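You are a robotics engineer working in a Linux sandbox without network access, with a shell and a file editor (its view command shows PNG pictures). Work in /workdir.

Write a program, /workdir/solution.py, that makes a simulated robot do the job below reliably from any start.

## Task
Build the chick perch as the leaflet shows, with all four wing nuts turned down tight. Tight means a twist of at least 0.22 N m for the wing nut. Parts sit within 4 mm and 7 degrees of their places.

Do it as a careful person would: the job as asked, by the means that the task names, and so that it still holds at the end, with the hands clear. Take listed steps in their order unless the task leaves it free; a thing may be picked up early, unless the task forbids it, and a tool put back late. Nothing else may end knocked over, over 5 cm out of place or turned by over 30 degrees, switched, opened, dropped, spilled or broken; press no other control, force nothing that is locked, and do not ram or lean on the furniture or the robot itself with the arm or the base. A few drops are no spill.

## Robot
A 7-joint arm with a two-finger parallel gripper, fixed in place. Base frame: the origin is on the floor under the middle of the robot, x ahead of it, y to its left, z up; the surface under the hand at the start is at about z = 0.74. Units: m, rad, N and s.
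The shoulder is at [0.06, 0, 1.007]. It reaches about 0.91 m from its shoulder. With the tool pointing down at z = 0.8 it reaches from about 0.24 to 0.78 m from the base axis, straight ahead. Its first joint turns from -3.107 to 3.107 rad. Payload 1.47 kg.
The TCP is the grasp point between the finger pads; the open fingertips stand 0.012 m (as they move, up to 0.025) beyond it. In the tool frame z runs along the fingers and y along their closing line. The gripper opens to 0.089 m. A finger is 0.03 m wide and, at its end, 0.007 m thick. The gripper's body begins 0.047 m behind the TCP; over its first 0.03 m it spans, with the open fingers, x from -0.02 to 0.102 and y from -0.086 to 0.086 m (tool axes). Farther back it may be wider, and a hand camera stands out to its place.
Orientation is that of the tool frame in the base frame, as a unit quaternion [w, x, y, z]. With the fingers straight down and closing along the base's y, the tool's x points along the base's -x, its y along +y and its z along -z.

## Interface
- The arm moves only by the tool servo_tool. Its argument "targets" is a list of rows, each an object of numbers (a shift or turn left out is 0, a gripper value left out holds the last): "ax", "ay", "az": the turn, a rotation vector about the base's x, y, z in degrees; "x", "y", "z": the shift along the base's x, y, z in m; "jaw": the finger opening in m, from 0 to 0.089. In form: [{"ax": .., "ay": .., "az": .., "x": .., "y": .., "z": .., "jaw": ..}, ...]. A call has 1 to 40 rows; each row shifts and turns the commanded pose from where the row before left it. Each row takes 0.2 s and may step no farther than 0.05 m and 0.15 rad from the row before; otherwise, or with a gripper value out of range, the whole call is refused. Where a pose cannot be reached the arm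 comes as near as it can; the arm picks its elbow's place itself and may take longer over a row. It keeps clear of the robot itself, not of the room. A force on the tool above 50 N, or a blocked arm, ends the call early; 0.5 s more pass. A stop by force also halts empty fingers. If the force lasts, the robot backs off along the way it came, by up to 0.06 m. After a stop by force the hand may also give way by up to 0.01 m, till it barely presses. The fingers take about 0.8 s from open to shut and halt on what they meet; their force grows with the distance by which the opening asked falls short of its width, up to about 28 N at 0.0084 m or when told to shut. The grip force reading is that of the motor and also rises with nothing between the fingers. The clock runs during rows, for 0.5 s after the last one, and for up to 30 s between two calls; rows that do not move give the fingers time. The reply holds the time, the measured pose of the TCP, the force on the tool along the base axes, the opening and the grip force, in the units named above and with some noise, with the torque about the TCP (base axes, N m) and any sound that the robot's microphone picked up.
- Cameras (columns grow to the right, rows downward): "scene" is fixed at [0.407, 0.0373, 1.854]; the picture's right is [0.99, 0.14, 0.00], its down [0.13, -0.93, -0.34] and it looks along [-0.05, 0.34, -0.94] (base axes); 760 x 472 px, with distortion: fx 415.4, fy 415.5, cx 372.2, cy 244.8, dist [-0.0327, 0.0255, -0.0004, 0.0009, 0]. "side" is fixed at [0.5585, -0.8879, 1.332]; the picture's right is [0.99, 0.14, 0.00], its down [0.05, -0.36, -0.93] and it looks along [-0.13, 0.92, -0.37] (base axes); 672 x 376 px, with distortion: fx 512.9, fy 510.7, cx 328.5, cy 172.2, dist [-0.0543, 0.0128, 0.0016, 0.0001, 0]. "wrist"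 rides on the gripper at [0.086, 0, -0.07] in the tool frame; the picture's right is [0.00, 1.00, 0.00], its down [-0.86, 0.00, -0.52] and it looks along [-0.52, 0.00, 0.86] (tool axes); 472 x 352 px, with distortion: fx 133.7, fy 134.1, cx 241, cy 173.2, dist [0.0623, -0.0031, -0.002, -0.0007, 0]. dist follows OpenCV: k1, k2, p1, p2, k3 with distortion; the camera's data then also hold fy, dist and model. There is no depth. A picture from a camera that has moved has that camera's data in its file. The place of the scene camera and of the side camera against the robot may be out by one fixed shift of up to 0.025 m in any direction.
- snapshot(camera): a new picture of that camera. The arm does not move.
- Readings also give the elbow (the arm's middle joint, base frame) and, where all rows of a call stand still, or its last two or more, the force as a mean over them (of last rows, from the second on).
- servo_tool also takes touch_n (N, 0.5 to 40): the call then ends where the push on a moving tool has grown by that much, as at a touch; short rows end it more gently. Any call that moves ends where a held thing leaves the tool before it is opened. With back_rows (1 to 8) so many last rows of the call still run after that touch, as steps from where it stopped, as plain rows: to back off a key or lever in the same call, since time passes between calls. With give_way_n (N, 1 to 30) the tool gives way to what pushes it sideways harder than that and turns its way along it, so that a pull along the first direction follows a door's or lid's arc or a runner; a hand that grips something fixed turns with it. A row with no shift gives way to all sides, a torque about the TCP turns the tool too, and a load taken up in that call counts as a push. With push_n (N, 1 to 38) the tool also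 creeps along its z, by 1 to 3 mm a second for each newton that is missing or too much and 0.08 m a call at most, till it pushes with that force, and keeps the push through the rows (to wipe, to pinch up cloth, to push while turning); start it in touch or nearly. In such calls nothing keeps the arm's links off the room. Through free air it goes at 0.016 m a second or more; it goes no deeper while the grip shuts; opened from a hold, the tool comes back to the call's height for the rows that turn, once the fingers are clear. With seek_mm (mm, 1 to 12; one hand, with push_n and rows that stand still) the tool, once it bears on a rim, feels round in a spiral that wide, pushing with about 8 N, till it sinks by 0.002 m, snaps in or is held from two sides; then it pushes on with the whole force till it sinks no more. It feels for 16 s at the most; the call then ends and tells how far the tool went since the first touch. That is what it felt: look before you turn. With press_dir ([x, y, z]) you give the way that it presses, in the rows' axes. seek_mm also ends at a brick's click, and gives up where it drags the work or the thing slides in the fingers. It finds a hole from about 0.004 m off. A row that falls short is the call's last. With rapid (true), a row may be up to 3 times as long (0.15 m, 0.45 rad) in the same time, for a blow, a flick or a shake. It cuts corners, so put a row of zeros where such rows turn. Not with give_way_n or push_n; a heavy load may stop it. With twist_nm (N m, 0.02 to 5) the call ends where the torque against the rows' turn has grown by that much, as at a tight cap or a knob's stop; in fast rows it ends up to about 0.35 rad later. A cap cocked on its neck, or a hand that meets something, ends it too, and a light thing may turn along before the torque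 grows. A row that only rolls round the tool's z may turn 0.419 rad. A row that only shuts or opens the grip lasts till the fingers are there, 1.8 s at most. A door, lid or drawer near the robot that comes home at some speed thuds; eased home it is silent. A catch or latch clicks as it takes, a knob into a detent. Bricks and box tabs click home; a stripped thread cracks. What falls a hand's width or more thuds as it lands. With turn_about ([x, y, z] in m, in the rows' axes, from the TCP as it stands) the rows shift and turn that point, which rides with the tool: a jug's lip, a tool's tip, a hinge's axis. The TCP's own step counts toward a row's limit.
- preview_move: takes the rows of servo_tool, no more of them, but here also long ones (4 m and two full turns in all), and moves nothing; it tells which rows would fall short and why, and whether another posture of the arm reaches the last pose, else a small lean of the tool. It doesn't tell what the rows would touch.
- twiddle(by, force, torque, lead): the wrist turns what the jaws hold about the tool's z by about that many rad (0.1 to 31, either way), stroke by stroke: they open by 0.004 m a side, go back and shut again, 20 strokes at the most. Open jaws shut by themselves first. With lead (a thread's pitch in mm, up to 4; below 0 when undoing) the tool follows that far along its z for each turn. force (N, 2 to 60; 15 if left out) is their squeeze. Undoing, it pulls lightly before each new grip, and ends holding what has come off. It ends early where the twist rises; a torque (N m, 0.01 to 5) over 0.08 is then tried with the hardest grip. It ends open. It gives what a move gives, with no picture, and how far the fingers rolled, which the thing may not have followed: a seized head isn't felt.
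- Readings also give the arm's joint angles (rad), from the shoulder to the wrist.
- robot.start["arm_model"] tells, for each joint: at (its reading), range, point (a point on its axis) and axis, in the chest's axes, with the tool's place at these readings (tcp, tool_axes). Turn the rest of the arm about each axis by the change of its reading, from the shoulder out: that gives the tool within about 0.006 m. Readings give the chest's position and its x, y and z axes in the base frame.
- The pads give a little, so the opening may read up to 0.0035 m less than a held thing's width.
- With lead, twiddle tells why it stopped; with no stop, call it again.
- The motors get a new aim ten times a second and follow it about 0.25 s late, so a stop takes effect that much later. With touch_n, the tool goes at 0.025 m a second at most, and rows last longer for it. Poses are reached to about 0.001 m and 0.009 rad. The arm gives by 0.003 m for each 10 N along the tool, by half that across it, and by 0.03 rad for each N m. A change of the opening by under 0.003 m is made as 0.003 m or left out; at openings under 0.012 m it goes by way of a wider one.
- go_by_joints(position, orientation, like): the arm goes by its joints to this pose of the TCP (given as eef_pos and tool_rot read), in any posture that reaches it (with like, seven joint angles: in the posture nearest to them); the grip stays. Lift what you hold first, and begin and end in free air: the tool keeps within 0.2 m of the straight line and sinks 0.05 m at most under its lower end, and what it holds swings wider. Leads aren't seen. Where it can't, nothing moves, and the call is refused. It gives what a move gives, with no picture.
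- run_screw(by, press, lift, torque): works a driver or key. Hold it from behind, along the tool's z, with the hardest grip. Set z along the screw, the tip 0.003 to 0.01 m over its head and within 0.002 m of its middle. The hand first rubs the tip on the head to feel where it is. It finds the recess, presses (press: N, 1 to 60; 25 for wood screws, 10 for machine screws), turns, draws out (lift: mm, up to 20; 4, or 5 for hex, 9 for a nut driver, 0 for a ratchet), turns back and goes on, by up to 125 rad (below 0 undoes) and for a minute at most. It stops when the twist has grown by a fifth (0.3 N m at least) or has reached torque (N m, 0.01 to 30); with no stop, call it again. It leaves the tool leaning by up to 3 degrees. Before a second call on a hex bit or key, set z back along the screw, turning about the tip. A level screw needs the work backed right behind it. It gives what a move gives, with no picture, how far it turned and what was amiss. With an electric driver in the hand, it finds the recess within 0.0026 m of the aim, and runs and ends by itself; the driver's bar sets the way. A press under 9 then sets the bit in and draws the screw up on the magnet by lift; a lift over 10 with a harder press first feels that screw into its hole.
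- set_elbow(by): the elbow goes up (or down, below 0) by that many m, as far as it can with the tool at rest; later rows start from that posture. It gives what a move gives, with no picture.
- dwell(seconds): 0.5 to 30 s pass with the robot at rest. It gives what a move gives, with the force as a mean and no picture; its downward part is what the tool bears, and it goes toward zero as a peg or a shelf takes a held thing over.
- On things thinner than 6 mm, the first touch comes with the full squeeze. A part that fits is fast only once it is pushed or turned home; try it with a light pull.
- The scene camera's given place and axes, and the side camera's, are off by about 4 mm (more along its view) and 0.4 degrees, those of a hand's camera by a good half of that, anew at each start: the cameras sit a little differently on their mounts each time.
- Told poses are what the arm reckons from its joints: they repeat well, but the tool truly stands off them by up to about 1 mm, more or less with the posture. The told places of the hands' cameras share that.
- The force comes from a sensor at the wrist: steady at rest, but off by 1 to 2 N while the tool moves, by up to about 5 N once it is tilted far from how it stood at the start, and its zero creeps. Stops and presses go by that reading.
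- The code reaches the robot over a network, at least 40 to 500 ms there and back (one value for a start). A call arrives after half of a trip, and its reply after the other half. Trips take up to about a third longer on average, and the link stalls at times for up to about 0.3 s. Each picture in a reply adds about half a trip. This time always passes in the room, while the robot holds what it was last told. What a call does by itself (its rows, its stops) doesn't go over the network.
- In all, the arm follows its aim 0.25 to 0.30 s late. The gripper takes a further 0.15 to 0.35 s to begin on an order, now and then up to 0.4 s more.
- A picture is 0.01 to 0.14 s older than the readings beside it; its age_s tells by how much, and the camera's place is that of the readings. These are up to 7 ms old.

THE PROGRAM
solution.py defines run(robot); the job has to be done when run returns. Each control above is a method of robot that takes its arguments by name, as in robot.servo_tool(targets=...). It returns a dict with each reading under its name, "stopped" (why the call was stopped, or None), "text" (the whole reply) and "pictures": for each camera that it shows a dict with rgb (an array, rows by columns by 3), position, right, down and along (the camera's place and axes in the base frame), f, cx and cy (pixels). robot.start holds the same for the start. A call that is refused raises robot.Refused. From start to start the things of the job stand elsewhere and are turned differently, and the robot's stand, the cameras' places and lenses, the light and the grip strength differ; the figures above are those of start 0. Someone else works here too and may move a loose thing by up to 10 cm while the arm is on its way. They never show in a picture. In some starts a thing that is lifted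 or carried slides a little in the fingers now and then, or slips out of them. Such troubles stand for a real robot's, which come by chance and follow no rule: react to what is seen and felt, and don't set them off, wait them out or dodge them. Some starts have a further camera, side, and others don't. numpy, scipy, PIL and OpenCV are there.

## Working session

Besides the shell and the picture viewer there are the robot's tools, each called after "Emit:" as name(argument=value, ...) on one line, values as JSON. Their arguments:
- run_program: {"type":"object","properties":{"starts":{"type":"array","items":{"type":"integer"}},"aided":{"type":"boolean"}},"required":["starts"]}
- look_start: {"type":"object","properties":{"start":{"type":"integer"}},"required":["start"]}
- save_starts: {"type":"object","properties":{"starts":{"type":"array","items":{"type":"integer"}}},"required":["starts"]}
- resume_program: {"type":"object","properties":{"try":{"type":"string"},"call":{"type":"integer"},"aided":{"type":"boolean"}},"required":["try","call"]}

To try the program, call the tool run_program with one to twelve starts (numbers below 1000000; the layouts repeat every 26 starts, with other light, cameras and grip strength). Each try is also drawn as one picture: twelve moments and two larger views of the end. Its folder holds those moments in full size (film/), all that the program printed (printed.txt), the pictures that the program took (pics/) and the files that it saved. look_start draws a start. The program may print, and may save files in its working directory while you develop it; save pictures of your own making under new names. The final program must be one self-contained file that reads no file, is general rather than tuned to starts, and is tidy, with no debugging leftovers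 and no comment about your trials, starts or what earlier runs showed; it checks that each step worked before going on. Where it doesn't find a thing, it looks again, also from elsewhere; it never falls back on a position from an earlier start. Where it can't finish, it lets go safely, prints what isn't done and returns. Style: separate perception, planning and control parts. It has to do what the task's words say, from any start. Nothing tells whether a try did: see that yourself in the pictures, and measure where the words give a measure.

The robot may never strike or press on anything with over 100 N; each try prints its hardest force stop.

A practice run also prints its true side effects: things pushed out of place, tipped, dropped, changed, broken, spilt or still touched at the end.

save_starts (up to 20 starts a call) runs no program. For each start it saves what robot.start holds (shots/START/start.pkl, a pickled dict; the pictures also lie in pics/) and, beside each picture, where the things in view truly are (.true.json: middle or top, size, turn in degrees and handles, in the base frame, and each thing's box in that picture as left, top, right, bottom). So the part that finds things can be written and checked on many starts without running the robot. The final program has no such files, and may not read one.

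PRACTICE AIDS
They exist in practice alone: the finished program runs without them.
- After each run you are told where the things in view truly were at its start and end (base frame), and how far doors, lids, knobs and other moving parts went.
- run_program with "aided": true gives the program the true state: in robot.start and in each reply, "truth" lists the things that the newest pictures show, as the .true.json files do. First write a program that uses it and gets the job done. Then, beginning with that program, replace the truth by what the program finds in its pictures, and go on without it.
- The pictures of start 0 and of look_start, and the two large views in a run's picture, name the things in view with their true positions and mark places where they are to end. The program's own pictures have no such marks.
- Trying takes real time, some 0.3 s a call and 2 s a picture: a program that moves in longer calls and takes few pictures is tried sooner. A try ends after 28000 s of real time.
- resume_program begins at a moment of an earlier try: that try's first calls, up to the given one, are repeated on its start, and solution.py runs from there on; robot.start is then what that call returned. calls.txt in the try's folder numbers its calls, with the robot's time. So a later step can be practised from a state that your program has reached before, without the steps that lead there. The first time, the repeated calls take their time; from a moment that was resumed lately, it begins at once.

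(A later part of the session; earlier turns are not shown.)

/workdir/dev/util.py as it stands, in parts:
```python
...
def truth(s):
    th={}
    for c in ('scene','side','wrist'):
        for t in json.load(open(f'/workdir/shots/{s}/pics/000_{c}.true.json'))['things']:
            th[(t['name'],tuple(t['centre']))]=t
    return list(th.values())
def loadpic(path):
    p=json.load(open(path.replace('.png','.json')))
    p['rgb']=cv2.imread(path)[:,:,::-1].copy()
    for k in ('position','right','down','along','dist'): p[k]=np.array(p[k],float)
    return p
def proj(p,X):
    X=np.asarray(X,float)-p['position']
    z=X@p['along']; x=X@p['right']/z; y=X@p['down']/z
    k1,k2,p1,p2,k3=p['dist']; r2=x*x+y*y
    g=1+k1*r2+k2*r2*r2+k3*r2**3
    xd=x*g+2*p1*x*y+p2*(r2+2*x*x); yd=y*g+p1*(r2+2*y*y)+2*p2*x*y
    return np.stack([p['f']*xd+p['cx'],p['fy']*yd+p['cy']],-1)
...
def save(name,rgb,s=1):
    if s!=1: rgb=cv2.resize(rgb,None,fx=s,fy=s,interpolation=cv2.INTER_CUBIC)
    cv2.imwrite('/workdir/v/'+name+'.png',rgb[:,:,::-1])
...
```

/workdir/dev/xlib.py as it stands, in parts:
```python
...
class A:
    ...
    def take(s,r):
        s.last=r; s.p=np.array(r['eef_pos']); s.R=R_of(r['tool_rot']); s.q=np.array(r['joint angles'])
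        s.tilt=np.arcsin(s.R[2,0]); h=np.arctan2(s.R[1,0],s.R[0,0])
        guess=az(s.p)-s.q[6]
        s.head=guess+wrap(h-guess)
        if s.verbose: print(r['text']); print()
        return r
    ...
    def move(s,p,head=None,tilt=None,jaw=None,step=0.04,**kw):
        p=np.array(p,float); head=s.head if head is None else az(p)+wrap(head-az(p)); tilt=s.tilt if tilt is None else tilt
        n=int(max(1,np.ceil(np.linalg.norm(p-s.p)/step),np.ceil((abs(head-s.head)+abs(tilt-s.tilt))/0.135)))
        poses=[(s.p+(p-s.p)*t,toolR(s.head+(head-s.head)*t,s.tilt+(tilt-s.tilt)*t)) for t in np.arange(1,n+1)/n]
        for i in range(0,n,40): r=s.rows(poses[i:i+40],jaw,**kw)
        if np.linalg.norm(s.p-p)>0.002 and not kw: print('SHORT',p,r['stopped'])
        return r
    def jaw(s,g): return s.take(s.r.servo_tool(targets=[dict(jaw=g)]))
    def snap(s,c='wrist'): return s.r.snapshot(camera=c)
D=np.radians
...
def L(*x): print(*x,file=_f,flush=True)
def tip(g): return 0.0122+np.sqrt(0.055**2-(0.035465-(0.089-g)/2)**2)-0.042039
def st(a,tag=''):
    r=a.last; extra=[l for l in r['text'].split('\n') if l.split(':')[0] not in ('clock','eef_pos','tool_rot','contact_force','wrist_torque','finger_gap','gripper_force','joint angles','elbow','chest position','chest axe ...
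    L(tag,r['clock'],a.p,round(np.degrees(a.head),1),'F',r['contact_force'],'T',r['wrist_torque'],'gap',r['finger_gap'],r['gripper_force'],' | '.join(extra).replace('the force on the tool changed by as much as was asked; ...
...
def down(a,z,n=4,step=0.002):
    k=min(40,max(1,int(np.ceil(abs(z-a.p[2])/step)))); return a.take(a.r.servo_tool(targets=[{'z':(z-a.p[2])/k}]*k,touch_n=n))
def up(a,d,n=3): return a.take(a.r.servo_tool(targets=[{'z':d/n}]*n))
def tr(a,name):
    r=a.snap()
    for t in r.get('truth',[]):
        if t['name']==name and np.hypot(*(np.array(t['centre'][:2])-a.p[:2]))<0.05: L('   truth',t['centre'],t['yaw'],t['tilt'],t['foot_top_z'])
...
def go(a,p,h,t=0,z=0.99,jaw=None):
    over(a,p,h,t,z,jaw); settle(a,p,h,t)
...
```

Emit:
resume_program(try="010_start20", call=97, aided=true)

```text
start 20: the program ran to its end; ended at 345 s after 22 calls; force stops 0; side effects: none; picture: runs/011_start20/film.png
truly, at the start (base frame, m): pale rail middle [0.446, 0.307, 0.749], turned 0.0 degrees; stained rail middle [0.492, 0.398, 0.749], turned 12.0 degrees; stained rail middle [0.464, 0.55, 0.749], turned 0.0 degrees; round spacer middle [0.387, -0.199, 0.762], turned -27.0 degrees; round spacer middle [0.485, -0.29, 0.762], turned -45.0 degrees; round spacer middle [0.601, -0.412, 0.762], turned 136.0 degrees; round spacer middle [0.291, -0.06, 0.762], turned 51.0 degrees; round spacer middle [0.456, -0.153, 0.762], turned -76.0 degrees; round spacer middle [0.723, -0.115, 0.762], turned 80.0 degrees; wooden peg middle [0.292, 0.023, 0.767], turned -56.0 degrees; wooden peg middle [0.284, -0.15, 0.767], turned 43.0 degrees; treat cup middle [0.565, -0.25, 0.784], turned -90.0 degrees; small mirror middle [0.565, -0.325, 0.806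], turned 0.0 degrees; wing nut middle [0.69, -0.322, 0.75], turned 111.0 degrees; wing nut middle [0.347, -0.381, 0.75], turned 24.0 degrees; wing nut middle [0.615, -0.109, 0.75], turned -169.0 degrees
truly, at the end (base frame, m): pale rail middle [0.446, 0.307, 0.749], turned 0.0 degrees; stained rail middle [0.466, 0.101, 0.832], turned 90.0 degrees; stained rail middle [0.464, 0.55, 0.749], turned 0.0 degrees; round spacer middle [0.464, 0.226, 0.8], turned -117.0 degrees; round spacer middle [0.465, -0.025, 0.8], turned -135.0 degrees; round spacer middle [0.601, -0.412, 0.762], turned 136.0 degrees; round spacer middle [0.291, -0.06, 0.762], turned 51.0 degrees; round spacer middle [0.456, -0.153, 0.762], turned -76.0 degrees; round spacer middle [0.723, -0.115, 0.762], turned 80.0 degrees; wooden peg middle [0.292, 0.023, 0.767], turned -56.0 degrees; wooden peg middle [0.284, -0.15, 0.767], turned 43.0 degrees; treat cup middle [0.565, -0.25, 0.784], turned -90.0 degrees; small mirror middle [0.565, -0.325, 0.806], turned 0.0 degrees; wing nut middle [0.69, -0.322, 0.75], turned 111.0 degrees; wing nut middle [0.465, 0.225, 0.856], turned 147.0 degrees; wing nut middle [0.615, -0.109, 0.75], turned -169.0 degrees
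s 170.9 [0.4651 0.2248 0.875 ] 90.2 F [0.6, -0.4, 0.0] T [0.08, 0.1, 0.01] gap 0.016 28.0 stopped in row 7: TOUCH
push 172.8 [0.4651 0.2248 0.875 ] 90.2 F [-1.7, -0.3, 5.6] T [0.09, 0.13, -0.01] gap 0.016 27.7 
   truth [0.465, 0.225, 0.857] 91.0 0 [0.847, 0.867]
roll 174.6 [0.4653 0.2247 0.8748] 30.0 F [-2.2, -2.4, 6.2] T [0.06, 0.15, 0.04] gap 0.016 27.9 
   truth [0.465, 0.225, 0.857] 31.0 0 [0.847, 0.867]
roll 176.3 [0.4653 0.2246 0.8746] -30.0 F [-1.3, -1.7, 4.4] T [0.13, 0.14, 0.01] gap 0.016 28.1 
   truth [0.465, 0.225, 0.857] -29.0 0 [0.846, 0.867]
roll 178.1 [0.4651 0.2247 0.8745] -89.7 F [-1.7, -1.5, 4.3] T [0.14, 0.08, 0.04] gap 0.016 28.0 
   truth [0.465, 0.225, 0.857] -89.0 0 [0.846, 0.867]
roll 179.7 [0.465  0.2247 0.8744] -120.0 F [-3.8, -2.7, 9.9] T [0.06, 0.24, 0.05] gap 0.016 28.0 
   truth [0.465, 0.225, 0.856] -119.0 0 [0.846, 0.867]
roll 181.2 [0.465  0.2248 0.8743] -145.4 F [-4.3, -2.7, 10.1] T [0.06, 0.18, 0.04] gap 0.016 28.1 out of reach, approached as far as the arm can: row 2 (row 2: joint 7 at its end (1 is at the shoulder); short by 0.0 m and 0.07 rad)
   truth [0.465, 0.225, 0.856] -145.0 0 [0.846, 0.867]
tw 229.8 [0.4653 0.2252 0.8726] -112.8 F [0.4, -1.0, 0.2] T [0.14, 0.08, 0.0] gap 0.0248 0.1 fingers rolled: 12.008 | strokes: 5
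   truth [0.465, 0.225, 0.856] -133.0 0 [0.846, 0.867]
tw 285.4 [0.4655 0.2251 0.872 ] -86.3 F [0.7, -1.0, 0.3] T [0.14, 0.12, 0.0] gap 0.0439 0.0 fingers rolled: 12.008 | strokes: 5
   truth [0.465, 0.225, 0.856] -107.0 0 [0.846, 0.867]
tw 340.9 [0.4652 0.2254 0.8706] -54.5 F [1.0, -0.7, -0.1] T [0.1, 0.15, 0.01] gap 0.0445 0.2 fingers rolled: 12.008 | strokes: 5
   truth [0.465, 0.225, 0.856] 147.0 0 [0.846, 0.866]
   truth [0.465, 0.225, 0.856] 147.0 0 [0.846, 0.866]
```

```bash
cd /workdir; cat dev/xlib.py > solution.py; cat >> solution.py <<'E'
def roll(a,deg,n=None,**kw):
    n=n or int(np.ceil(abs(deg)/20)); return a.take(a.r.servo_tool(targets=[dict(az=deg/n)]*n,**kw))
def run(robot):
    a=A(robot)
    a.take(robot.servo_tool(targets=[{}]*5,push_n=5)); st(a,'push'); tr(a,'wing nut')
    roll(a,-200,push_n=5); st(a,'roll'); tr(a,'wing nut')
    for k in range(4):
        up(a,0.001,1); a.take(robot.dwell(seconds=0.5)); st(a,'pull'); tr(a,'wing nut')
    for k in range(8):
        up(a,-0.001,1); a.take(robot.dwell(seconds=0.5)); st(a,'push'); tr(a,'wing nut')
    up(a,0.004,1);a.jaw(0.05); up(a,0.04); tr(a,'wing nut'); a.snap('side')
    a.move([0.465-0.13,0.225,0.88],0,D(25)); a.snap()
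    print(open('log.txt').read())
E
```

```text
(no output)
```

Emit:
resume_program(try="010_start20", call=97, aided=true)

```text
start 20: the program ran to its end; ended at 218 s after 47 calls; force stops 0; side effects: none; picture: runs/012_start20/film.png
truly, at the start (base frame, m): pale rail middle [0.446, 0.307, 0.749], turned 0.0 degrees; stained rail middle [0.492, 0.398, 0.749], turned 12.0 degrees; stained rail middle [0.464, 0.55, 0.749], turned 0.0 degrees; round spacer middle [0.387, -0.199, 0.762], turned -27.0 degrees; round spacer middle [0.485, -0.29, 0.762], turned -45.0 degrees; round spacer middle [0.601, -0.412, 0.762], turned 136.0 degrees; round spacer middle [0.291, -0.06, 0.762], turned 51.0 degrees; round spacer middle [0.456, -0.153, 0.762], turned -76.0 degrees; round spacer middle [0.723, -0.115, 0.762], turned 80.0 degrees; wooden peg middle [0.292, 0.023, 0.767], turned -56.0 degrees; wooden peg middle [0.284, -0.15, 0.767], turned 43.0 degrees; treat cup middle [0.565, -0.25, 0.784], turned -90.0 degrees; small mirror middle [0.565, -0.325, 0.806], turned 0.0 degrees; wing nut middle [0.69, -0.322, 0.75], turned 111.0 degrees; wing nut middle [0.347, -0.381, 0.75], turned 24.0 degrees; wing nut middle [0.615, -0.109, 0.75], turned -169.0 degrees
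truly, at the end (base frame, m): pale rail middle [0.446, 0.307, 0.749], turned 0.0 degrees; stained rail middle [0.466, 0.101, 0.832], turned 90.0 degrees; stained rail middle [0.464, 0.55, 0.749], turned 0.0 degrees; round spacer middle [0.465, 0.226, 0.8], turned -117.0 degrees; round spacer middle [0.465, -0.025, 0.8], turned -135.0 degrees; round spacer middle [0.601, -0.412, 0.762], turned 136.0 degrees; round spacer middle [0.291, -0.06, 0.762], turned 51.0 degrees; round spacer middle [0.456, -0.153, 0.762], turned -76.0 degrees; round spacer middle [0.723, -0.115, 0.762], turned 80.0 degrees; wooden peg middle [0.292, 0.023, 0.767], turned -56.0 degrees; wooden peg middle [0.284, -0.15, 0.767], turned 43.0 degrees; treat cup middle [0.565, -0.25, 0.784], turned -90.0 degrees; small mirror middle [0.565, -0.325, 0.806], turned 0.0 degrees; wing nut middle [0.69, -0.322, 0.75], turned 111.0 degrees; wing nut middle [0.465, 0.225, 0.856], turned -109.0 degrees; wing nut middle [0.615, -0.109, 0.75], turned -169.0 degrees
push 172.8 [0.4651 0.2248 0.875 ] 90.2 F [-1.7, -0.3, 5.6] T [0.09, 0.13, -0.01] gap 0.016 27.7 
   truth [0.465, 0.225, 0.857] 91.0 0 [0.847, 0.867]
roll 175.9 [0.4649 0.2247 0.8743] -110.1 F [-1.3, -1.1, 4.1] T [0.08, 0.13, 0.04] gap 0.016 28.1 
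   truth [0.465, 0.225, 0.856] -109.0 0 [0.846, 0.867]
pull 178.6 [0.4649 0.2247 0.8744] -110.1 F [-0.3, -0.8, 2.7] T [0.1, 0.12, 0.04] gap 0.016 27.9 
   truth [0.465, 0.225, 0.856] -109.0 0 [0.846, 0.867]
pull 181.2 [0.4649 0.2247 0.8744] -110.2 F [0.5, -0.6, 0.3] T [0.1, 0.08, 0.03] gap 0.016 28.0 
   truth [0.465, 0.225, 0.856] -109.0 0 [0.846, 0.867]
pull 183.8 [0.4649 0.2247 0.8744] -110.2 F [0.9, -0.5, -2.7] T [0.11, 0.1, 0.02] gap 0.016 27.8 
   truth [0.465, 0.225, 0.856] -109.0 0 [0.846, 0.867]
pull 186.4 [0.465  0.2248 0.8752] -110.2 F [0.5, -0.5, -3.7] T [0.07, 0.09, 0.0] gap 0.0156 28.2 
   truth [0.465, 0.225, 0.856] -109.0 0 [0.846, 0.867]
push 189.1 [0.465  0.2248 0.8752] -110.2 F [0.2, -0.8, 0.1] T [0.08, 0.1, 0.0] gap 0.0156 28.3 
   truth [0.465, 0.225, 0.856] -109.0 0 [0.846, 0.867]
push 191.7 [0.465  0.2248 0.8751] -110.2 F [-0.1, -1.1, 2.7] T [0.1, 0.13, 0.0] gap 0.0156 28.3 
   truth [0.465, 0.225, 0.856] -109.0 0 [0.846, 0.867]
push 194.3 [0.465  0.2248 0.8751] -110.2 F [-1.1, -1.6, 4.6] T [0.08, 0.13, 0.0] gap 0.0156 27.7 
   truth [0.465, 0.225, 0.856] -109.0 0 [0.846, 0.867]
push 196.9 [0.465  0.2248 0.8751] -110.2 F [-1.9, -2.0, 6.4] T [0.07, 0.16, 0.0] gap 0.0156 27.7 
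   truth [0.465, 0.225, 0.856] -109.0 0 [0.846, 0.867]
push 199.6 [0.465  0.2248 0.8751] -110.2 F [-2.8, -2.5, 8.1] T [0.05, 0.2, 0.0] gap 0.0156 27.8 
   truth [0.465, 0.225, 0.856] -109.0 0 [0.846, 0.867]
push 202.2 [0.4651 0.2248 0.8751] -110.2 F [-3.5, -3.1, 10.3] T [0.06, 0.25, 0.0] gap 0.0156 28.5 
   truth [0.465, 0.225, 0.856] -109.0 0 [0.846, 0.867]
push 204.8 [0.4651 0.2248 0.8751] -110.2 F [-4.7, -3.5, 12.1] T [0.05, 0.22, 0.0] gap 0.0156 27.8 
   truth [0.465, 0.225, 0.856] -109.0 0 [0.846, 0.867]
push 207.5 [0.4651 0.2248 0.8751] -110.2 F [-5.3, -4.2, 13.9] T [0.06, 0.27, -0.01] gap 0.0156 26.9 
   truth [0.465, 0.225, 0.856] -109.0 0 [0.846, 0.867]
   truth [0.465, 0.225, 0.856] -109.0 0 [0.846, 0.867]
```

```bash
cd /workdir/dev; ls ../runs/012_start20/pics | tail -6; cat > t.py <<'E'
from util import *
fs=sorted(glob.glob('/workdir/runs/012_start20/pics/*.png'))
ims=[]
for f in fs[-2:]:
    p=loadpic(f); c=proj(p,[0.465,0.225,0.845]); print(f,c)
    s=10; w=70
    im=cv2.warpAffine(np.clip(p['rgb']*1.4,0,255).astype(np.uint8),np.array([[s,0,-(c[0]-w/2)*s],[0,s,-(c[1]-w/2)*s]],float),(w*s,w*s),flags=cv2.INTER_CUBIC)
    ims.append(im)
save('a',np.hstack(ims))
E
python3 t.py
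```

```text
169_wrist.json
169_wrist.png
170_side.json
170_side.png
172_wrist.json
172_wrist.png
/workdir/runs/012_start20/pics/170_side.png [247.69854114 120.6904694 ]
/workdir/runs/012_start20/pics/172_wrist.png [240.73850409  68.21943267]
```

View /workdir/v/a.png

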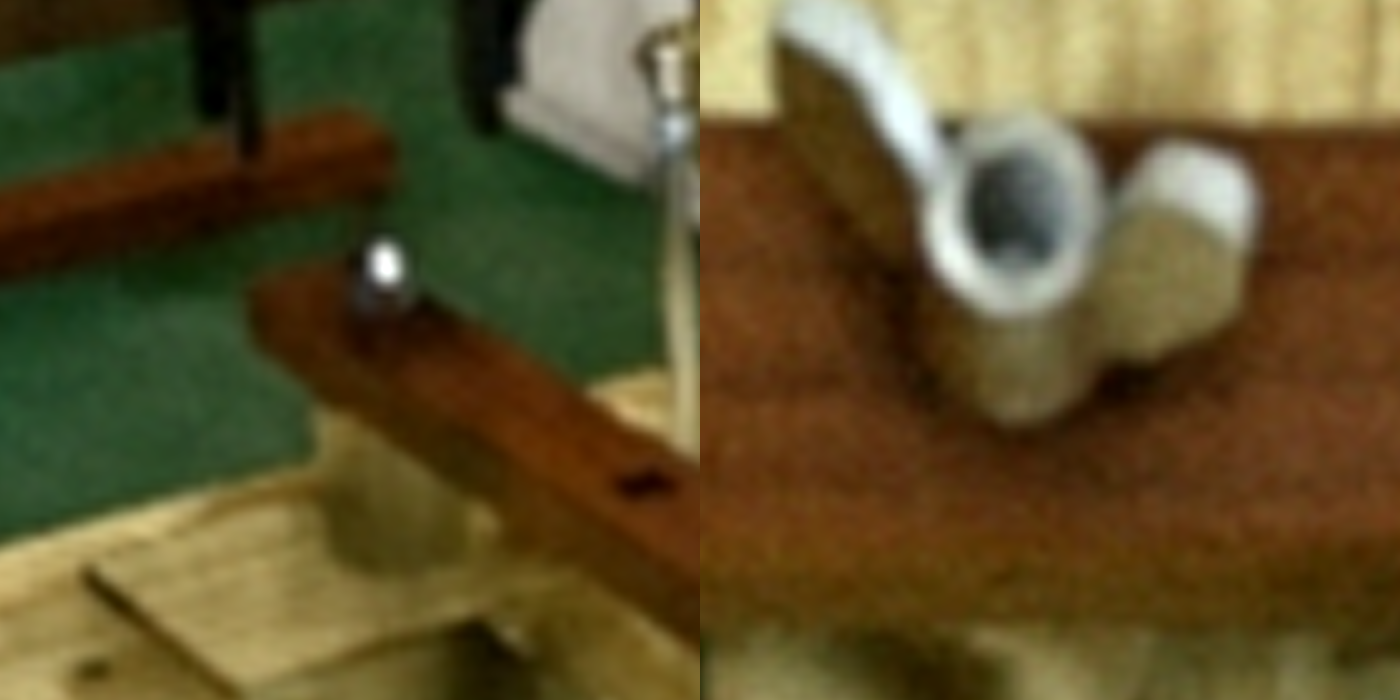

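```bash
cd /workdir; cat dev/xlib.py > solution.py; cat >> solution.py <<'E'
def roll(a,deg,n=None,**kw):
    n=n or int(np.ceil(abs(deg)/20)); return a.take(a.r.servo_tool(targets=[dict(az=deg/n)]*n,**kw))
def s2(a,tag):
    r=a.last; L(tag,r['clock'],a.p,round(np.degrees(a.head),1),'F',r['contact_force'],'Tz',r['wrist_torque'][2],'gap',r['finger_gap'],(r['stopped'] or '')[:70])
def run(robot):
    a=A(robot)
    roll(a,-180,push_n=3); s2(a,'roll'); tr(a,'wing nut')
    a.jaw(0.05); up(a,0.8445+tip(0.016)-a.p[2],1)
    for k in range(14):
        roll(a,90-np.degrees(a.head)); a.jaw(0.0); r=roll(a,-180,18,twist_nm=0.1); s2(a,'roll'); 
        if r['stopped']: break
        a.jaw(0.05)
    tr(a,'wing nut')
    for k in range(14):
        a.take(robot.servo_tool(targets=[dict(az=-3),{},{}])); s2(a,'t');
        if abs(a.last['wrist_torque'][2])>0.45: break
    tr(a,'wing nut')
    a.jaw(0.05); s2(a,'open'); up(a,0.04); tr(a,'wing nut')
    print(open('log.txt').read())
E
```

```text
(no output)
```

Emit:
resume_program(try="010_start20", call=97, aided=true)

```text
start 20: the program ran to its end; ended at 281 s after 50 calls; force stops 0; side effects: none; picture: runs/013_start20/film.png
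truly, at the start (base frame, m): pale rail middle [0.446, 0.307, 0.749], turned 0.0 degrees; stained rail middle [0.492, 0.398, 0.749], turned 12.0 degrees; stained rail middle [0.464, 0.55, 0.749], turned 0.0 degrees; round spacer middle [0.387, -0.199, 0.762], turned -27.0 degrees; round spacer middle [0.485, -0.29, 0.762], turned -45.0 degrees; round spacer middle [0.601, -0.412, 0.762], turned 136.0 degrees; round spacer middle [0.291, -0.06, 0.762], turned 51.0 degrees; round spacer middle [0.456, -0.153, 0.762], turned -76.0 degrees; round spacer middle [0.723, -0.115, 0.762], turned 80.0 degrees; wooden peg middle [0.292, 0.023, 0.767], turned -56.0 degrees; wooden peg middle [0.284, -0.15, 0.767], turned 43.0 degrees; treat cup middle [0.565, -0.25, 0.784], turned -90.0 degrees; small mirror middle [0.565, -0.325, 0.806], turned 0.0 degrees; wing nut middle [0.69, -0.322, 0.75], turned 111.0 degrees; wing nut middle [0.347, -0.381, 0.75], turned 24.0 degrees; wing nut middle [0.615, -0.109, 0.75], turned -169.0 degrees
truly, at the end (base frame, m): pale rail middle [0.446, 0.307, 0.749], turned 0.0 degrees; stained rail middle [0.466, 0.101, 0.832], turned 90.0 degrees; stained rail middle [0.464, 0.55, 0.749], turned 0.0 degrees; round spacer middle [0.464, 0.226, 0.8], turned -117.0 degrees; round spacer middle [0.465, -0.025, 0.8], turned -135.0 degrees; round spacer middle [0.601, -0.412, 0.762], turned 136.0 degrees; round spacer middle [0.291, -0.06, 0.762], turned 51.0 degrees; round spacer middle [0.456, -0.153, 0.762], turned -76.0 degrees; round spacer middle [0.723, -0.115, 0.762], turned 80.0 degrees; wooden peg middle [0.292, 0.023, 0.767], turned -56.0 degrees; wooden peg middle [0.284, -0.15, 0.767], turned 43.0 degrees; treat cup middle [0.565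, -0.25, 0.784], turned -90.0 degrees; small mirror middle [0.565, -0.325, 0.806], turned 0.0 degrees; wing nut middle [0.69, -0.322, 0.75], turned 111.0 degrees; wing nut middle [0.465, 0.225, 0.852], turned 59.0 degrees; wing nut middle [0.615, -0.109, 0.75], turned -169.0 degrees
roll 173.6 [0.4652 0.2245 0.8745] -90.3 F [-0.3, -0.5, 2.8] Tz 0.06 gap 0.016 
   truth [0.465, 0.225, 0.857] -90.0 0 [0.846, 0.867]
roll 187.4 [0.4649 0.2252 0.8691] -89.8 F [0.7, 2.1, 0.2] Tz 0.05 gap 0.0177 
roll 199.2 [0.4651 0.2244 0.871 ] -90.2 F [-1.6, 0.0, 3.6] Tz 0.05 gap 0.0156 
roll 210.9 [0.4647 0.2251 0.8691] -90.0 F [0.2, 2.0, 0.1] Tz 0.04 gap 0.0163 
roll 222.5 [0.4648 0.2248 0.8684] -89.8 F [1.5, -0.4, -2.1] Tz -0.03 gap 0.016 
roll 233.8 [0.4649 0.2253 0.8684] -90.2 F [1.8, 1.5, 0.1] Tz 0.05 gap 0.016 
roll 244.4 [0.4651 0.2252 0.8691] -90.0 F [1.0, 1.5, -0.1] Tz 0.04 gap 0.0156 
roll 255.2 [0.4647 0.2252 0.8687] -89.8 F [1.6, 1.0, 0.2] Tz 0.0 gap 0.0156 
roll 262.9 [0.4649 0.2249 0.8693] 66.9 F [0.1, -0.9, 0.0] Tz -0.06 gap 0.0153 stopped in row 3: the torque grew by the amount asked; the commanded p
   truth [0.465, 0.225, 0.852] 87.0 0 [0.842, 0.862]
t 264.8 [0.4649 0.2249 0.8693] 64.3 F [1.0, -0.7, -0.1] Tz 0.07 gap 0.0153 
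t 266.2 [0.4649 0.2249 0.8693] 61.1 F [0.3, -0.9, 0.2] Tz 0.11 gap 0.0153 
t 267.6 [0.4649 0.2249 0.8693] 58.3 F [0.5, -1.2, 0.2] Tz 0.16 gap 0.0153 
t 269.0 [0.4649 0.2249 0.8693] 55.3 F [1.4, -0.6, 0.1] Tz 0.12 gap 0.0153 
t 270.4 [0.4649 0.2249 0.8693] 52.5 F [-0.6, -2.0, 0.9] Tz 0.15 gap 0.0153 
t 271.8 [0.4649 0.2249 0.8693] 49.5 F [0.1, -1.8, 0.0] Tz 0.18 gap 0.0153 
t 273.2 [0.4649 0.2249 0.8693] 46.5 F [-0.7, -1.8, 1.4] Tz 0.33 gap 0.0153 
t 274.6 [0.4649 0.2249 0.8693] 43.7 F [1.3, -1.3, 0.0] Tz 0.35 gap 0.0156 
t 276.0 [0.4649 0.2249 0.8694] 40.7 F [-1.0, -2.8, 1.5] Tz 0.3 gap 0.0156 
t 277.4 [0.4649 0.2249 0.8694] 37.9 F [1.6, -0.3, 0.0] Tz 0.48 gap 0.0156 
   truth [0.465, 0.225, 0.852] 59.0 0 [0.842, 0.862]
open 279.6 [0.4649 0.2249 0.8694] 37.3 F [0.3, -1.2, 0.1] Tz 0.01 gap 0.0503 
   truth [0.465, 0.225, 0.852] 59.0 0 [0.842, 0.862]
```

```bash
cd /workdir; tail -8 runs/013_start20/calls.txt; cat dev/xlib.py > solution.py; cat >> solution.py <<'E'
def roll(a,deg,n=None,**kw):
    n=n or int(np.ceil(abs(deg)/20)); return a.take(a.r.servo_tool(targets=[dict(az=deg/n)]*n,**kw))
def yaw(a):
    for t in a.snap().get('truth',[]):
        if t['name']=='wing nut' and np.hypot(*(np.array(t['centre'][:2])-a.p[:2]))<0.05: return t['yaw']
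def s2(a,tag):
    T=[a.last['wrist_torque'][2]]; txt=a.last['text']
    for i in range(3): T.append(a.take(a.r.servo_tool(targets=[{}]))['wrist_torque'][2])
    r=a.last; L(tag,round(np.degrees(a.head),1),yaw(a),'F',r['contact_force'],'Tz',T,'gap',r['finger_gap'],[l for l in txt.split('\n') if 'sound' in l or 'hear' in l or 'crack' in l])
def run(robot):
    a=A(robot)
    s2(a,'0')
    for k in range(9):
        roll(a,6); s2(a,'back')
    for k in range(5):
        roll(a,6); s2(a,'back')
    roll(a,-60);s2(a,'f')
    for k in range(12):
        roll(a,-6); s2(a,'fwd')
    print(open('log.txt').read()); print(a.last['text'])
E
```

```text
140 273.2 s servo_tool
141 274.6 s servo_tool
142 276.0 s servo_tool
143 277.4 s servo_tool
144 277.6 s snapshot
145 279.6 s servo_tool
146 281.0 s servo_tool
147 281.2 s snapshot
```

Emit:
resume_program(try="013_start20", call=143, aided=true)

```text
start 20: the program ran to its end; ended at 401 s after 139 calls; force stops 0; side effects: perch nut1 is still touched; picture: runs/014_start20/film.png
truly, at the start (base frame, m): pale rail middle [0.446, 0.307, 0.749], turned 0.0 degrees; stained rail middle [0.492, 0.398, 0.749], turned 12.0 degrees; stained rail middle [0.464, 0.55, 0.749], turned 0.0 degrees; round spacer middle [0.387, -0.199, 0.762], turned -27.0 degrees; round spacer middle [0.485, -0.29, 0.762], turned -45.0 degrees; round spacer middle [0.601, -0.412, 0.762], turned 136.0 degrees; round spacer middle [0.291, -0.06, 0.762], turned 51.0 degrees; round spacer middle [0.456, -0.153, 0.762], turned -76.0 degrees; round spacer middle [0.723, -0.115, 0.762], turned 80.0 degrees; wooden peg middle [0.292, 0.023, 0.767], turned -56.0 degrees; wooden peg middle [0.284, -0.15, 0.767], turned 43.0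 degrees; treat cup middle [0.565, -0.25, 0.784], turned -90.0 degrees; small mirror middle [0.565, -0.325, 0.806], turned 0.0 degrees; wing nut middle [0.69, -0.322, 0.75], turned 111.0 degrees; wing nut middle [0.347, -0.381, 0.75], turned 24.0 degrees; wing nut middle [0.615, -0.109, 0.75], turned -169.0 degrees
truly, at the end (base frame, m): pale rail middle [0.446, 0.307, 0.749], turned 0.0 degrees; stained rail middle [0.461, 0.102, 0.832], turned 87.0 degrees; stained rail middle [0.464, 0.55, 0.749], turned 0.0 degrees; round spacer middle [0.466, 0.227, 0.8], turned -120.0 degrees; round spacer middle [0.454, -0.024, 0.8], turned -138.0 degrees; round spacer middle [0.601, -0.412, 0.762], turned 136.0 degrees; round spacer middle [0.291, -0.06, 0.762], turned 51.0 degrees; round spacer middle [0.456, -0.153, 0.762], turned -76.0 degrees; round spacer middle [0.723, -0.115, 0.762], turned 80.0 degrees; wooden peg middle [0.292, 0.023, 0.767], turned -56.0 degrees; wooden peg middle [0.284, -0.15, 0.767], turned 43.0 degrees; treat cup middle [0.565, -0.25, 0.784], turned -90.0 degrees; small mirror middle [0.565, -0.325, 0.806], turned 0.0 degrees; wing nut middle [0.69, -0.322, 0.75], turned 111.0 degrees; wing nut middle [0.466, 0.226, 0.852], turned 21.0 degrees; wing nut middle [0.615, -0.109, 0.75], turned -169.0 degrees
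0 59.0 F [-0.5, -1.0, 3.1] Tz [-0.13, -0.1, -0.08, -0.06] gap 0.0156 []
back 55.0 59.0 F [-0.3, -1.5, 3.0] Tz [-0.1, -0.08, -0.06, -0.04] gap 0.0156 []
back 61.0 59.0 F [-1.6, -1.6, 4.8] Tz [-0.06, -0.06, -0.05, -0.04] gap 0.0156 []
back 67.2 59.0 F [-0.8, 0.0, 4.3] Tz [-0.03, -0.02, -0.01, 0.0] gap 0.0153 []
back 73.3 59.0 F [-1.0, -0.3, 4.4] Tz [0.03, 0.03, 0.05, 0.06] gap 0.015 []
back 78.7 60.0 F [-0.8, -0.5, 5.2] Tz [-0.38, -0.19, -0.24, -0.17] gap 0.0143 []
back 84.7 66.0 F [-1.6, -0.9, 5.8] Tz [-0.32, -0.16, -0.1, -0.19] gap 0.0143 []
back 90.9 72.0 F [-1.8, 0.1, 5.9] Tz [-0.27, -0.08, -0.09, -0.01] gap 0.0143 []
back 97.2 79.0 F [-1.5, -0.2, 6.1] Tz [-0.08, -0.01, -0.01, -0.03] gap 0.0143 []
back 102.9 84.0 F [-1.3, -0.8, 5.9] Tz [-0.06, -0.04, -0.05, -0.05] gap 0.0143 []
back 109.0 91.0 F [-1.0, -1.0, 6.0] Tz [-0.05, -0.03, -0.03, -0.03] gap 0.0143 []
back 114.9 96.0 F [-1.3, -0.6, 5.8] Tz [-0.05, -0.02, -0.04, -0.03] gap 0.0143 []
back 121.2 103.0 F [-1.2, -0.3, 5.9] Tz [-0.04, -0.03, -0.02, -0.03] gap 0.0143 []
f 61.2 76.0 F [-2.2, -0.7, 8.0] Tz [-0.02, -0.02, -0.03, -0.03] gap 0.0143 []
fwd 55.4 73.0 F [-2.2, -1.2, 7.8] Tz [0.3, 0.17, 0.11, 0.11] gap 0.0139 []
fwd 49.7 68.0 F [-2.1, -2.3, 7.9] Tz [0.35, 0.17, 0.13, 0.14] gap 0.0139 []
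fwd 43.7 62.0 F [1.2, -0.1, 6.0] Tz [0.42, 0.38, 0.31, 0.27] gap 0.0143 []
fwd 37.8 56.0 F [0.8, -0.4, 6.6] Tz [0.5, 0.48, 0.48, 0.42] gap 0.0143 []
fwd 32.0 51.0 F [-0.4, -3.5, 6.5] Tz [0.75, 0.53, 0.45, 0.43] gap 0.0143 []
fwd 26.1 46.0 F [-0.1, -3.5, 6.8] Tz [0.84, 0.63, 0.65, 0.52] gap 0.015 []
fwd 20.6 40.0 F [0.8, -1.9, 4.9] Tz [0.91, 0.8, 0.73, 0.61] gap 0.015 []
fwd 14.8 36.0 F [1.6, -1.9, 5.7] Tz [1.1, 0.95, 0.92, 0.86] gap 0.0156 []
fwd 8.8 33.0 F [0.8, -2.3, 5.4] Tz [1.12, 0.94, 0.93, 0.91] gap 0.0173 []
fwd 3.0 30.0 F [2.6, -0.7, 2.6] Tz [1.22, 1.02, 1.0, 1.02] gap 0.019 []
fwd -3.1 26.0 F [2.8, -2.3, 3.2] Tz [1.26, 1.09, 1.05, 1.04] gap 0.0204 []
fwd -9.2 21.0 F [2.0, -2.6, 4.6] Tz [1.31, 1.12, 1.09, 1.06] gap 0.0218 []

clock: 400.1
eef_pos: [0.4663, 0.2255, 0.8709]
tool_rot: [-0.001, 0.997, -0.08, 0.004]
contact_force: [2.0, -2.6, 4.6]
mean force: [2.78, -2.17, 3.6]
wrist_torque: [0.06, 0.21, 1.06]
finger_gap: 0.0218
gripper_force: 28.1
joint angles: [0.29, 0.108, 0.222, 2.211, -0.037, 0.819, 0.695]
elbow: [0.136, 0.0349, 1.2931]
joints allow a turn about the tool's z of: [2.269, -3.84]
chest position: [-0.0001, -0.0001, 1.0072]
chest axes: [[1.0, 0.0, 0.0], [0.0, 1.0, 0.0001], [0.0, -0.0001, 1.0]]
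```

```bash
cd /workdir; cat dev/xlib.py > solution.py; cat >> solution.py <<'E'
def roll(a,deg,n=None,**kw):
    n=n or int(np.ceil(abs(deg)/20)); return a.take(a.r.servo_tool(targets=[dict(az=deg/n)]*n,**kw))
def s2(a,tag):
    r=a.last; t=[t for t in a.snap().get('truth',[]) if t['name']=='wing nut' and np.hypot(*(np.array(t['centre'][:2])-a.p[:2]))<0.05]
    L(tag,a.p,round(np.degrees(a.head)),'F',r['contact_force'],'gap',r['finger_gap'],(r['stopped'] or '')[:14],[(k['centre'],k['yaw'],k['tilt']) for k in t])
def run(robot):
    a=A(robot)
    down(a,0.753+tip(0.004),3,0.004); a.jaw(0); s2(a,'shut'); up(a,0.05)
    h=0.013+tip(0.004)
    for dx in (1,2,3,4):
        go(a,B+[dx*0.00104,0.125,0.848+0.006+h],D(90),z=0.90); s2(a,'over')
        down(a,0.842+h,3); s2(a,'down')
        roll(a,-150,push_n=4); s2(a,'roll')
        up(a,0.003,3); s2(a,'pull'); 
        roll(a,200); up(a,0.005,3); s2(a,'off')
    print(open('log.txt').read())
E
```

```text
(no output)
```

Emit:
resume_program(try="009_start20", call=85, aided=true)

```text
start 20: the program ran to its end; ended at 229 s after 61 calls; force stops 0; side effects: perch nut1 is still touched; picture: runs/015_start20/film.png
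truly, at the start (base frame, m): pale rail middle [0.446, 0.307, 0.749], turned 0.0 degrees; stained rail middle [0.492, 0.398, 0.749], turned 12.0 degrees; stained rail middle [0.464, 0.55, 0.749], turned 0.0 degrees; round spacer middle [0.387, -0.199, 0.762], turned -27.0 degrees; round spacer middle [0.485, -0.29, 0.762], turned -45.0 degrees; round spacer middle [0.601, -0.412, 0.762], turned 136.0 degrees; round spacer middle [0.291, -0.06, 0.762], turned 51.0 degrees; round spacer middle [0.456, -0.153, 0.762], turned -76.0 degrees; round spacer middle [0.723, -0.115, 0.762], turned 80.0 degrees; wooden peg middle [0.292, 0.023, 0.767], turned -56.0 degrees; wooden peg middle [0.284, -0.15, 0.767], turned 43.0 degrees; treat cup middle [0.565, -0.25, 0.784], turned -90.0 degrees; small mirror middle [0.565, -0.325, 0.806], turned 0.0 degrees; wing nut middle [0.69, -0.322, 0.75], turned 111.0 degrees; wing nut middle [0.347, -0.381, 0.75], turned 24.0 degrees; wing nut middle [0.615, -0.109, 0.75], turned -169.0 degrees
truly, at the end (base frame, m): pale rail middle [0.446, 0.307, 0.749], turned 0.0 degrees; stained rail middle [0.468, 0.101, 0.832], turned 89.0 degrees; stained rail middle [0.464, 0.55, 0.749], turned 0.0 degrees; round spacer middle [0.469, 0.226, 0.8], turned -118.0 degrees; round spacer middle [0.466, -0.025, 0.8], turned -136.0 degrees; round spacer middle [0.601, -0.412, 0.762], turned 136.0 degrees; round spacer middle [0.291, -0.06, 0.762], turned 51.0 degrees; round spacer middle [0.456, -0.153, 0.762], turned -76.0 degrees; round spacer middle [0.723, -0.115, 0.762], turned 80.0 degrees; wooden peg middle [0.292, 0.023, 0.767], turned -56.0 degrees; wooden peg middle [0.284, -0.15, 0.767], turned 43.0 degrees; treat cup middle [0.565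, -0.25, 0.784], turned -90.0 degrees; small mirror middle [0.565, -0.325, 0.806], turned 0.0 degrees; wing nut middle [0.69, -0.322, 0.75], turned 111.0 degrees; wing nut middle [0.469, 0.225, 0.864], turned 140.0 degrees; wing nut middle [0.615, -0.109, 0.75], turned -169.0 degrees
shut [ 0.3475 -0.3808  0.778 ] 24 F [0.7, -0.8, 0.5] gap 0.0041  [([0.347, -0.381, 0.75], 24.0, 1)]
over [0.4662 0.2254 0.8914] 90 F [0.7, -0.5, -0.5] gap 0.0041  [([0.466, 0.225, 0.864], 90.0, 1)]
down [0.4658 0.2253 0.8851] 90 F [0.4, -0.9, 0.5] gap 0.0041 stopped in row [([0.466, 0.225, 0.857], 90.0, 0)]
roll [0.4659 0.2249 0.8843] -60 F [-2.0, -3.5, 4.3] gap 0.0041  [([0.466, 0.225, 0.857], -60.0, 0)]
pull [0.4659 0.2249 0.8843] -60 F [0.8, -3.4, -1.8] gap 0.0041  [([0.466, 0.225, 0.857], -60.0, 0)]
off [0.4661 0.2257 0.8906] 140 F [0.4, -0.5, -0.3] gap 0.0041  [([0.466, 0.226, 0.863], 140.0, 0)]
over [0.4676 0.2254 0.8915] 90 F [0.4, -0.9, -0.3] gap 0.0041  [([0.467, 0.225, 0.864], 90.0, 0)]
down [0.4668 0.2256 0.8853] 90 F [0.1, -1.0, 0.2] gap 0.0041 stopped in row [([0.467, 0.225, 0.857], 90.0, 0)]
roll [0.4669 0.2252 0.8848] -61 F [-1.7, -3.1, 4.7] gap 0.0041  [([0.467, 0.226, 0.857], -60.0, 0)]
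pull [0.4669 0.2252 0.8848] -60 F [0.8, -3.4, -1.4] gap 0.0041  [([0.467, 0.226, 0.857], -60.0, 0)]
off [0.4672 0.2259 0.8917] 140 F [0.4, -0.9, 0.0] gap 0.0041  [([0.467, 0.226, 0.863], 140.0, 0)]
over [0.4684 0.2255 0.8914] 90 F [0.4, -1.3, -0.1] gap 0.0041  [([0.468, 0.225, 0.863], 90.0, 0)]
down [0.4683 0.2252 0.8854] 90 F [2.0, 0.6, -3.7] gap 0.0041 stopped in row [([0.468, 0.225, 0.86], 90.0, 0)]
roll [0.4686 0.2249 0.885 ] -60 F [-1.2, -1.3, 4.4] gap 0.0041  [([0.468, 0.225, 0.857], -60.0, 0)]
pull [0.4685 0.2249 0.885 ] -60 F [1.1, -0.2, -2.2] gap 0.0041  [([0.468, 0.225, 0.857], -60.0, 0)]
off [0.4684 0.225  0.8919] 140 F [0.2, -0.8, -0.1] gap 0.0041  [([0.468, 0.225, 0.864], 140.0, 0)]
over [0.4691 0.2247 0.8914] 90 F [0.6, -0.8, -0.3] gap 0.0041  [([0.469, 0.225, 0.863], 90.0, 0)]
down [0.4685 0.225  0.8857] 90 F [0.6, -0.4, 0.4] gap 0.0041 stopped in row [([0.469, 0.225, 0.857], 90.0, 0)]
roll [0.4687 0.2249 0.8852] -60 F [-3.1, -1.5, 3.3] gap 0.0041  [([0.469, 0.225, 0.857], -60.0, 0)]
pull [0.4686 0.2249 0.8852] -60 F [1.0, 0.3, -4.2] gap 0.0041  [([0.469, 0.225, 0.857], -60.0, 0)]
off [0.4692 0.2251 0.8923] 140 F [0.3, -1.0, -0.1] gap 0.0041  [([0.469, 0.225, 0.864], 140.0, 0)]
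```

```bash
cd /workdir; cat dev/xlib.py > solution.py; cat >> solution.py <<'E'
def roll(a,deg,n=None,**kw):
    n=n or int(np.ceil(abs(deg)/20)); return a.take(a.r.servo_tool(targets=[dict(az=deg/n)]*n,**kw))
def s2(a,tag):
    r=a.last; T=a.snap().get('truth',[]); t=[t for t in T if t['name']=='wing nut' and np.hypot(*(np.array(t['centre'][:2])-a.p[:2]))<0.05]
    L(tag,a.p,round(np.degrees(a.head)),'F',r['contact_force'],(r['stopped'] or '')[:4],[(k['centre'],k['tilt']) for k in t],[k['centre'][:2] for k in T if k['name']=='stained rail' and k['centre'][2]>0.8])
def run(robot):
    a=A(robot)
    down(a,0.753+tip(0.004),3,0.004); a.jaw(0); up(a,0.05)
    h=0.013+tip(0.004)
    for dx in (5,4,3,2):
        go(a,B+[dx*0.00104,0.125,0.848+0.006+h],D(90),z=0.90); s2(a,'over')
        down(a,0.842+h,3); s2(a,'down')
        roll(a,-150,push_n=4); s2(a,'roll')
        up(a,0.003,3); s2(a,'pull'); 
        roll(a,200); up(a,0.005,3)
    print(open('log.txt').read())
E
```

```text
(no output)
```

Emit:
resume_program(try="009_start20", call=85, aided=true)

```text
start 20: the program ran to its end; ended at 226 s after 56 calls; force stops 0; side effects: none; picture: runs/016_start20/film.png
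truly, at the start (base frame, m): pale rail middle [0.446, 0.307, 0.749], turned 0.0 degrees; stained rail middle [0.492, 0.398, 0.749], turned 12.0 degrees; stained rail middle [0.464, 0.55, 0.749], turned 0.0 degrees; round spacer middle [0.387, -0.199, 0.762], turned -27.0 degrees; round spacer middle [0.485, -0.29, 0.762], turned -45.0 degrees; round spacer middle [0.601, -0.412, 0.762], turned 136.0 degrees; round spacer middle [0.291, -0.06, 0.762], turned 51.0 degrees; round spacer middle [0.456, -0.153, 0.762], turned -76.0 degrees; round spacer middle [0.723, -0.115, 0.762], turned 80.0 degrees; wooden peg middle [0.292, 0.023, 0.767], turned -56.0 degrees; wooden peg middle [0.284, -0.15, 0.767], turned 43.0 degrees; treat cup middle [0.565, -0.25, 0.784], turned -90.0 degrees; small mirror middle [0.565, -0.325, 0.806], turned 0.0 degrees; wing nut middle [0.69, -0.322, 0.75], turned 111.0 degrees; wing nut middle [0.347, -0.381, 0.75], turned 24.0 degrees; wing nut middle [0.615, -0.109, 0.75], turned -169.0 degrees
truly, at the end (base frame, m): pale rail middle [0.439, 0.323, 0.749], turned 7.0 degrees; stained rail middle [0.507, 0.118, 0.832], turned 110.0 degrees; stained rail middle [0.464, 0.55, 0.749], turned 0.0 degrees; round spacer middle [0.463, 0.235, 0.8], turned -96.0 degrees; round spacer middle [0.55, 0.0, 0.8], turned -115.0 degrees; round spacer middle [0.601, -0.412, 0.762], turned 136.0 degrees; round spacer middle [0.291, -0.06, 0.762], turned 51.0 degrees; round spacer middle [0.456, -0.153, 0.762], turned -76.0 degrees; round spacer middle [0.723, -0.115, 0.762], turned 80.0 degrees; wooden peg middle [0.292, 0.023, 0.767], turned -56.0 degrees; wooden peg middle [0.284, -0.15, 0.767], turned 43.0 degrees; treat cup middle [0.565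, -0.25, 0.784], turned -90.0 degrees; small mirror middle [0.565, -0.325, 0.806], turned 0.0 degrees; wing nut middle [0.69, -0.322, 0.75], turned 111.0 degrees; wing nut middle [0.463, 0.234, 0.857], turned -58.0 degrees; wing nut middle [0.615, -0.109, 0.75], turned -169.0 degrees
SHORT [0.4702 0.225  0.9   ] None
over [0.4703 0.2257 0.891 ] 90 F [0.4, -0.7, -0.2]  [([0.47, 0.225, 0.863], 1)] [[0.466, 0.101]]
down [0.4707 0.2255 0.8858] 90 F [0.3, -0.7, 0.1] stop [([0.471, 0.225, 0.858], 0)] [[0.466, 0.101]]
roll [0.4711 0.2254 0.8858] -61 F [1.1, -1.6, 3.9]  [([0.471, 0.226, 0.858], 0)] [[0.466, 0.101]]
pull [0.4707 0.2254 0.8867] -60 F [0.6, -0.7, -0.2]  [([0.471, 0.226, 0.859], 0)] [[0.466, 0.101]]
over [0.4691 0.2251 0.8921] 90 F [0.6, -0.8, 0.0]  [([0.469, 0.225, 0.862], 0)] [[0.466, 0.101]]
down [0.4691 0.2253 0.8879] 90 F [0.7, -0.9, 0.6] stop [([0.469, 0.225, 0.858], 0)] [[0.466, 0.101]]
roll [0.4693 0.2249 0.8878] -60 F [0.9, -1.0, 3.5]  [([0.469, 0.225, 0.858], 1)] [[0.466, 0.101]]
pull [0.469  0.2248 0.8884] -60 F [0.5, -0.9, 0.2]  [([0.469, 0.225, 0.859], 1)] [[0.466, 0.101]]
over [0.4678 0.2252 0.8918] 90 F [0.4, -0.6, -0.2]  [([0.468, 0.225, 0.862], 1)] [[0.466, 0.101]]
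down [0.4682 0.2253 0.888 ] 90 F [0.5, -0.9, 0.6] stop [([0.468, 0.225, 0.858], 0)] [[0.466, 0.101]]
roll [0.4683 0.2249 0.8879] -60 F [-0.6, -1.7, 4.1]  [([0.468, 0.225, 0.858], 1)] [[0.466, 0.101]]
pull [0.4663 0.2249 0.8868] -60 F [-2.1, -0.5, -2.6]  [([0.466, 0.225, 0.857], 0)] [[0.466, 0.101]]
over [0.4668 0.2247 0.8915] 90 F [0.4, -1.1, 0.1]  [([0.463, 0.234, 0.857], 0)] [[0.507, 0.118]]
down [0.4669 0.2249 0.8911] 90 F [-0.5, -1.2, 0.6] stop [([0.463, 0.234, 0.857], 0)] [[0.507, 0.118]]
roll [0.4682 0.2248 0.8916] -61 F [-0.2, -1.1, 4.6]  [([0.463, 0.234, 0.857], 0)] [[0.507, 0.118]]
pull [0.4664 0.2249 0.8921] -60 F [0.2, -0.9, -0.1]  [([0.463, 0.234, 0.857], 0)] [[0.507, 0.118]]
```

```bash
cd /workdir/dev; cat > t.py <<'E'
from util import *
for s in range(26):
    T=truth(s); g=lambda n:[t for t in T if t['name']==n]
    c=g('treat cup'); m=g('small mirror')
    if c and m:
        d=np.array(m[0]['centre'])-c[0]['centre']
        print(s,round(np.degrees(np.arctan2(d[1],d[0]))),c[0]['yaw'],m[0]['yaw'],c[0]['centre'][:2],[t['yaw'] for t in g('pale rail')+g('stained rail')])
    else: print(s,len(T))
print(g('small mirror'),g('treat cup'))
E
python3 t.py
```

```text
0 -45 -45.0 45.0 [0.647, 0.223] [41.0, 42.0, 42.0]
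1 -90 -90.0 0.0 [0.565, -0.2] [-5.0, -2.0, -168.0]
2 -45 -45.0 45.0 [0.612, 0.258] [46.0, 37.0, -133.0]
3 -45 -45.0 45.0 [0.576, 0.293] [39.0, 45.0, 47.0]
4 -90 -90.0 0.0 [0.615, -0.25] [-5.0, -6.0, -159.0]
5 -90 -90.0 0.0 [0.565, -0.2] [-6.0, 0.0, 10.0]
6 -90 -90.0 0.0 [0.565, -0.25] [-1.0, -11.0, -162.0]
7 -90 -90.0 0.0 [0.565, -0.15] [-1.0, -3.0, -179.0]
8 -45 -45.0 45.0 [0.682, 0.187] [49.0, 55.0, 41.0]
9 -90 -90.0 0.0 [0.615, -0.15] [-5.0, 0.0, 5.0]
10 -45 -45.0 45.0 [0.682, 0.187] [43.0, 47.0, -118.0]
11 -45 -45.0 45.0 [0.612, 0.329] [-133.0, 45.0, 48.0]
12 -45 -45.0 45.0 [0.682, 0.258] [44.0, 47.0, -137.0]
13 -90 -90.0 0.0 [0.615, -0.3] [-5.0, 0.0, -153.0]
14 -45 -45.0 45.0 [0.612, 0.258] [49.0, 45.0, -122.0]
15 -45 -45.0 45.0 [0.647, 0.223] [43.0, 45.0, 49.0]
16 -90 -90.0 0.0 [0.565, -0.25] [-4.0, -8.0, -164.0]
17 -45 -45.0 45.0 [0.541, 0.329] [38.0, 45.0, 45.0]
18 -45 -45.0 45.0 [0.612, 0.258] [36.0, 56.0, 45.0]
19 -90 -90.0 0.0 [0.565, -0.3] [-5.0, -4.0, -176.0]
20 -90 -90.0 0.0 [0.565, -0.25] [0.0, 12.0, 0.0]
21 -45 -45.0 45.0 [0.647, 0.223] [45.0, 50.0, -123.0]
22 -45 -45.0 45.0 [0.576, 0.293] [47.0, 47.0, -130.0]
23 -45 -45.0 45.0 [0.612, 0.329] [48.0, -139.0, 35.0]
24 -90 -90.0 0.0 [0.565, -0.25] [4.0, 1.0, -17.0]
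25 -45 -45.0 45.0 [0.647, 0.223] [46.0, 42.0, 25.0]
[{'name': 'small mirror', 'centre': [0.7, 0.17, 0.806], 'size': [0.056, 0.012, 0.087], 'yaw': 45.0, 'tilt': 0, 'foot_top_z': [0.763, 0.85], 'box': [181, 217, 204, 250]}] [{'name': 'treat cup', 'centre': [0.647, 0.223, 0.784], 'size': [0.046, 0.046, 0.043], 'yaw': -45.0, 'tilt': 0, 'foot_top_z': [0.763, 0.806], 'box': [200, 206, 218, 223]}]
```

```bash
cd /workdir; cat dev/xlib.py > solution.py; cat >> solution.py <<'E'
def s2(a,tag,name):
    r=a.last; T=a.snap().get('truth',[]); t=[t for t in T if t['name']==name]
    L(tag,a.p,'F',r['contact_force'],r['finger_gap'],r['gripper_force'],(r['stopped'] or '')[:4],[(k['centre'],k['yaw'],k['tilt']) for k in t],[k['centre'][:2] for k in T if k['name']=='stained rail' and k['centre'][2]>0.8])
def run(robot):
    a=A(robot); n='treat cup'
    go(a,[0.565,-0.25,0.87],D(90),jaw=0.06); a.snap(); down(a,0.79+tip(0.046),3,0.004); a.jaw(0); s2(a,'shut',n); up(a,0.05,20); s2(a,'up',n)
    h=0.027+tip(0.046)
    for dx in (3,2,1):
        go(a,B+[dx*0.00104,0,0.842+0.006+h],D(90),z=0.97 if dx==3 else 0.9); a.snap()
        down(a,0.823+h,3); s2(a,'down',n)
        if a.p[2]<0.83+h: break
        up(a,0.006)
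    down(a,0.820+h,8); s2(a,'down',n); up(a,0.03,15)
    go(a,[0.565,-0.25,0.786+h],D(90)); down(a,0.76+h,3); s2(a,'back',n); a.jaw(0.06); up(a,0.06)
    n='small mirror'
    go(a,[0.565,-0.325,0.9],D(0),jaw=0.03); a.snap(); down(a,0.825+tip(0.012),3,0.004); a.jaw(0); s2(a,'shut',n); up(a,0.05,20); s2(a,'up',n)
    h=0.062+tip(0.012)
    for dx in (3,2,1):
        go(a,B+[dx*0.00104,0,0.842+0.006+h],D(-90),z=1.0 if dx==3 else 0.93); a.snap()
        down(a,0.823+h,3); s2(a,'down',n)
        if a.p[2]<0.83+h: break
        up(a,0.006)
    down(a,0.820+h,8); s2(a,'down',n); a.jaw(0.03); up(a,0.06); s2(a,'end',n)
    print(open('log.txt').read())
E
```

```text
(no output)
```

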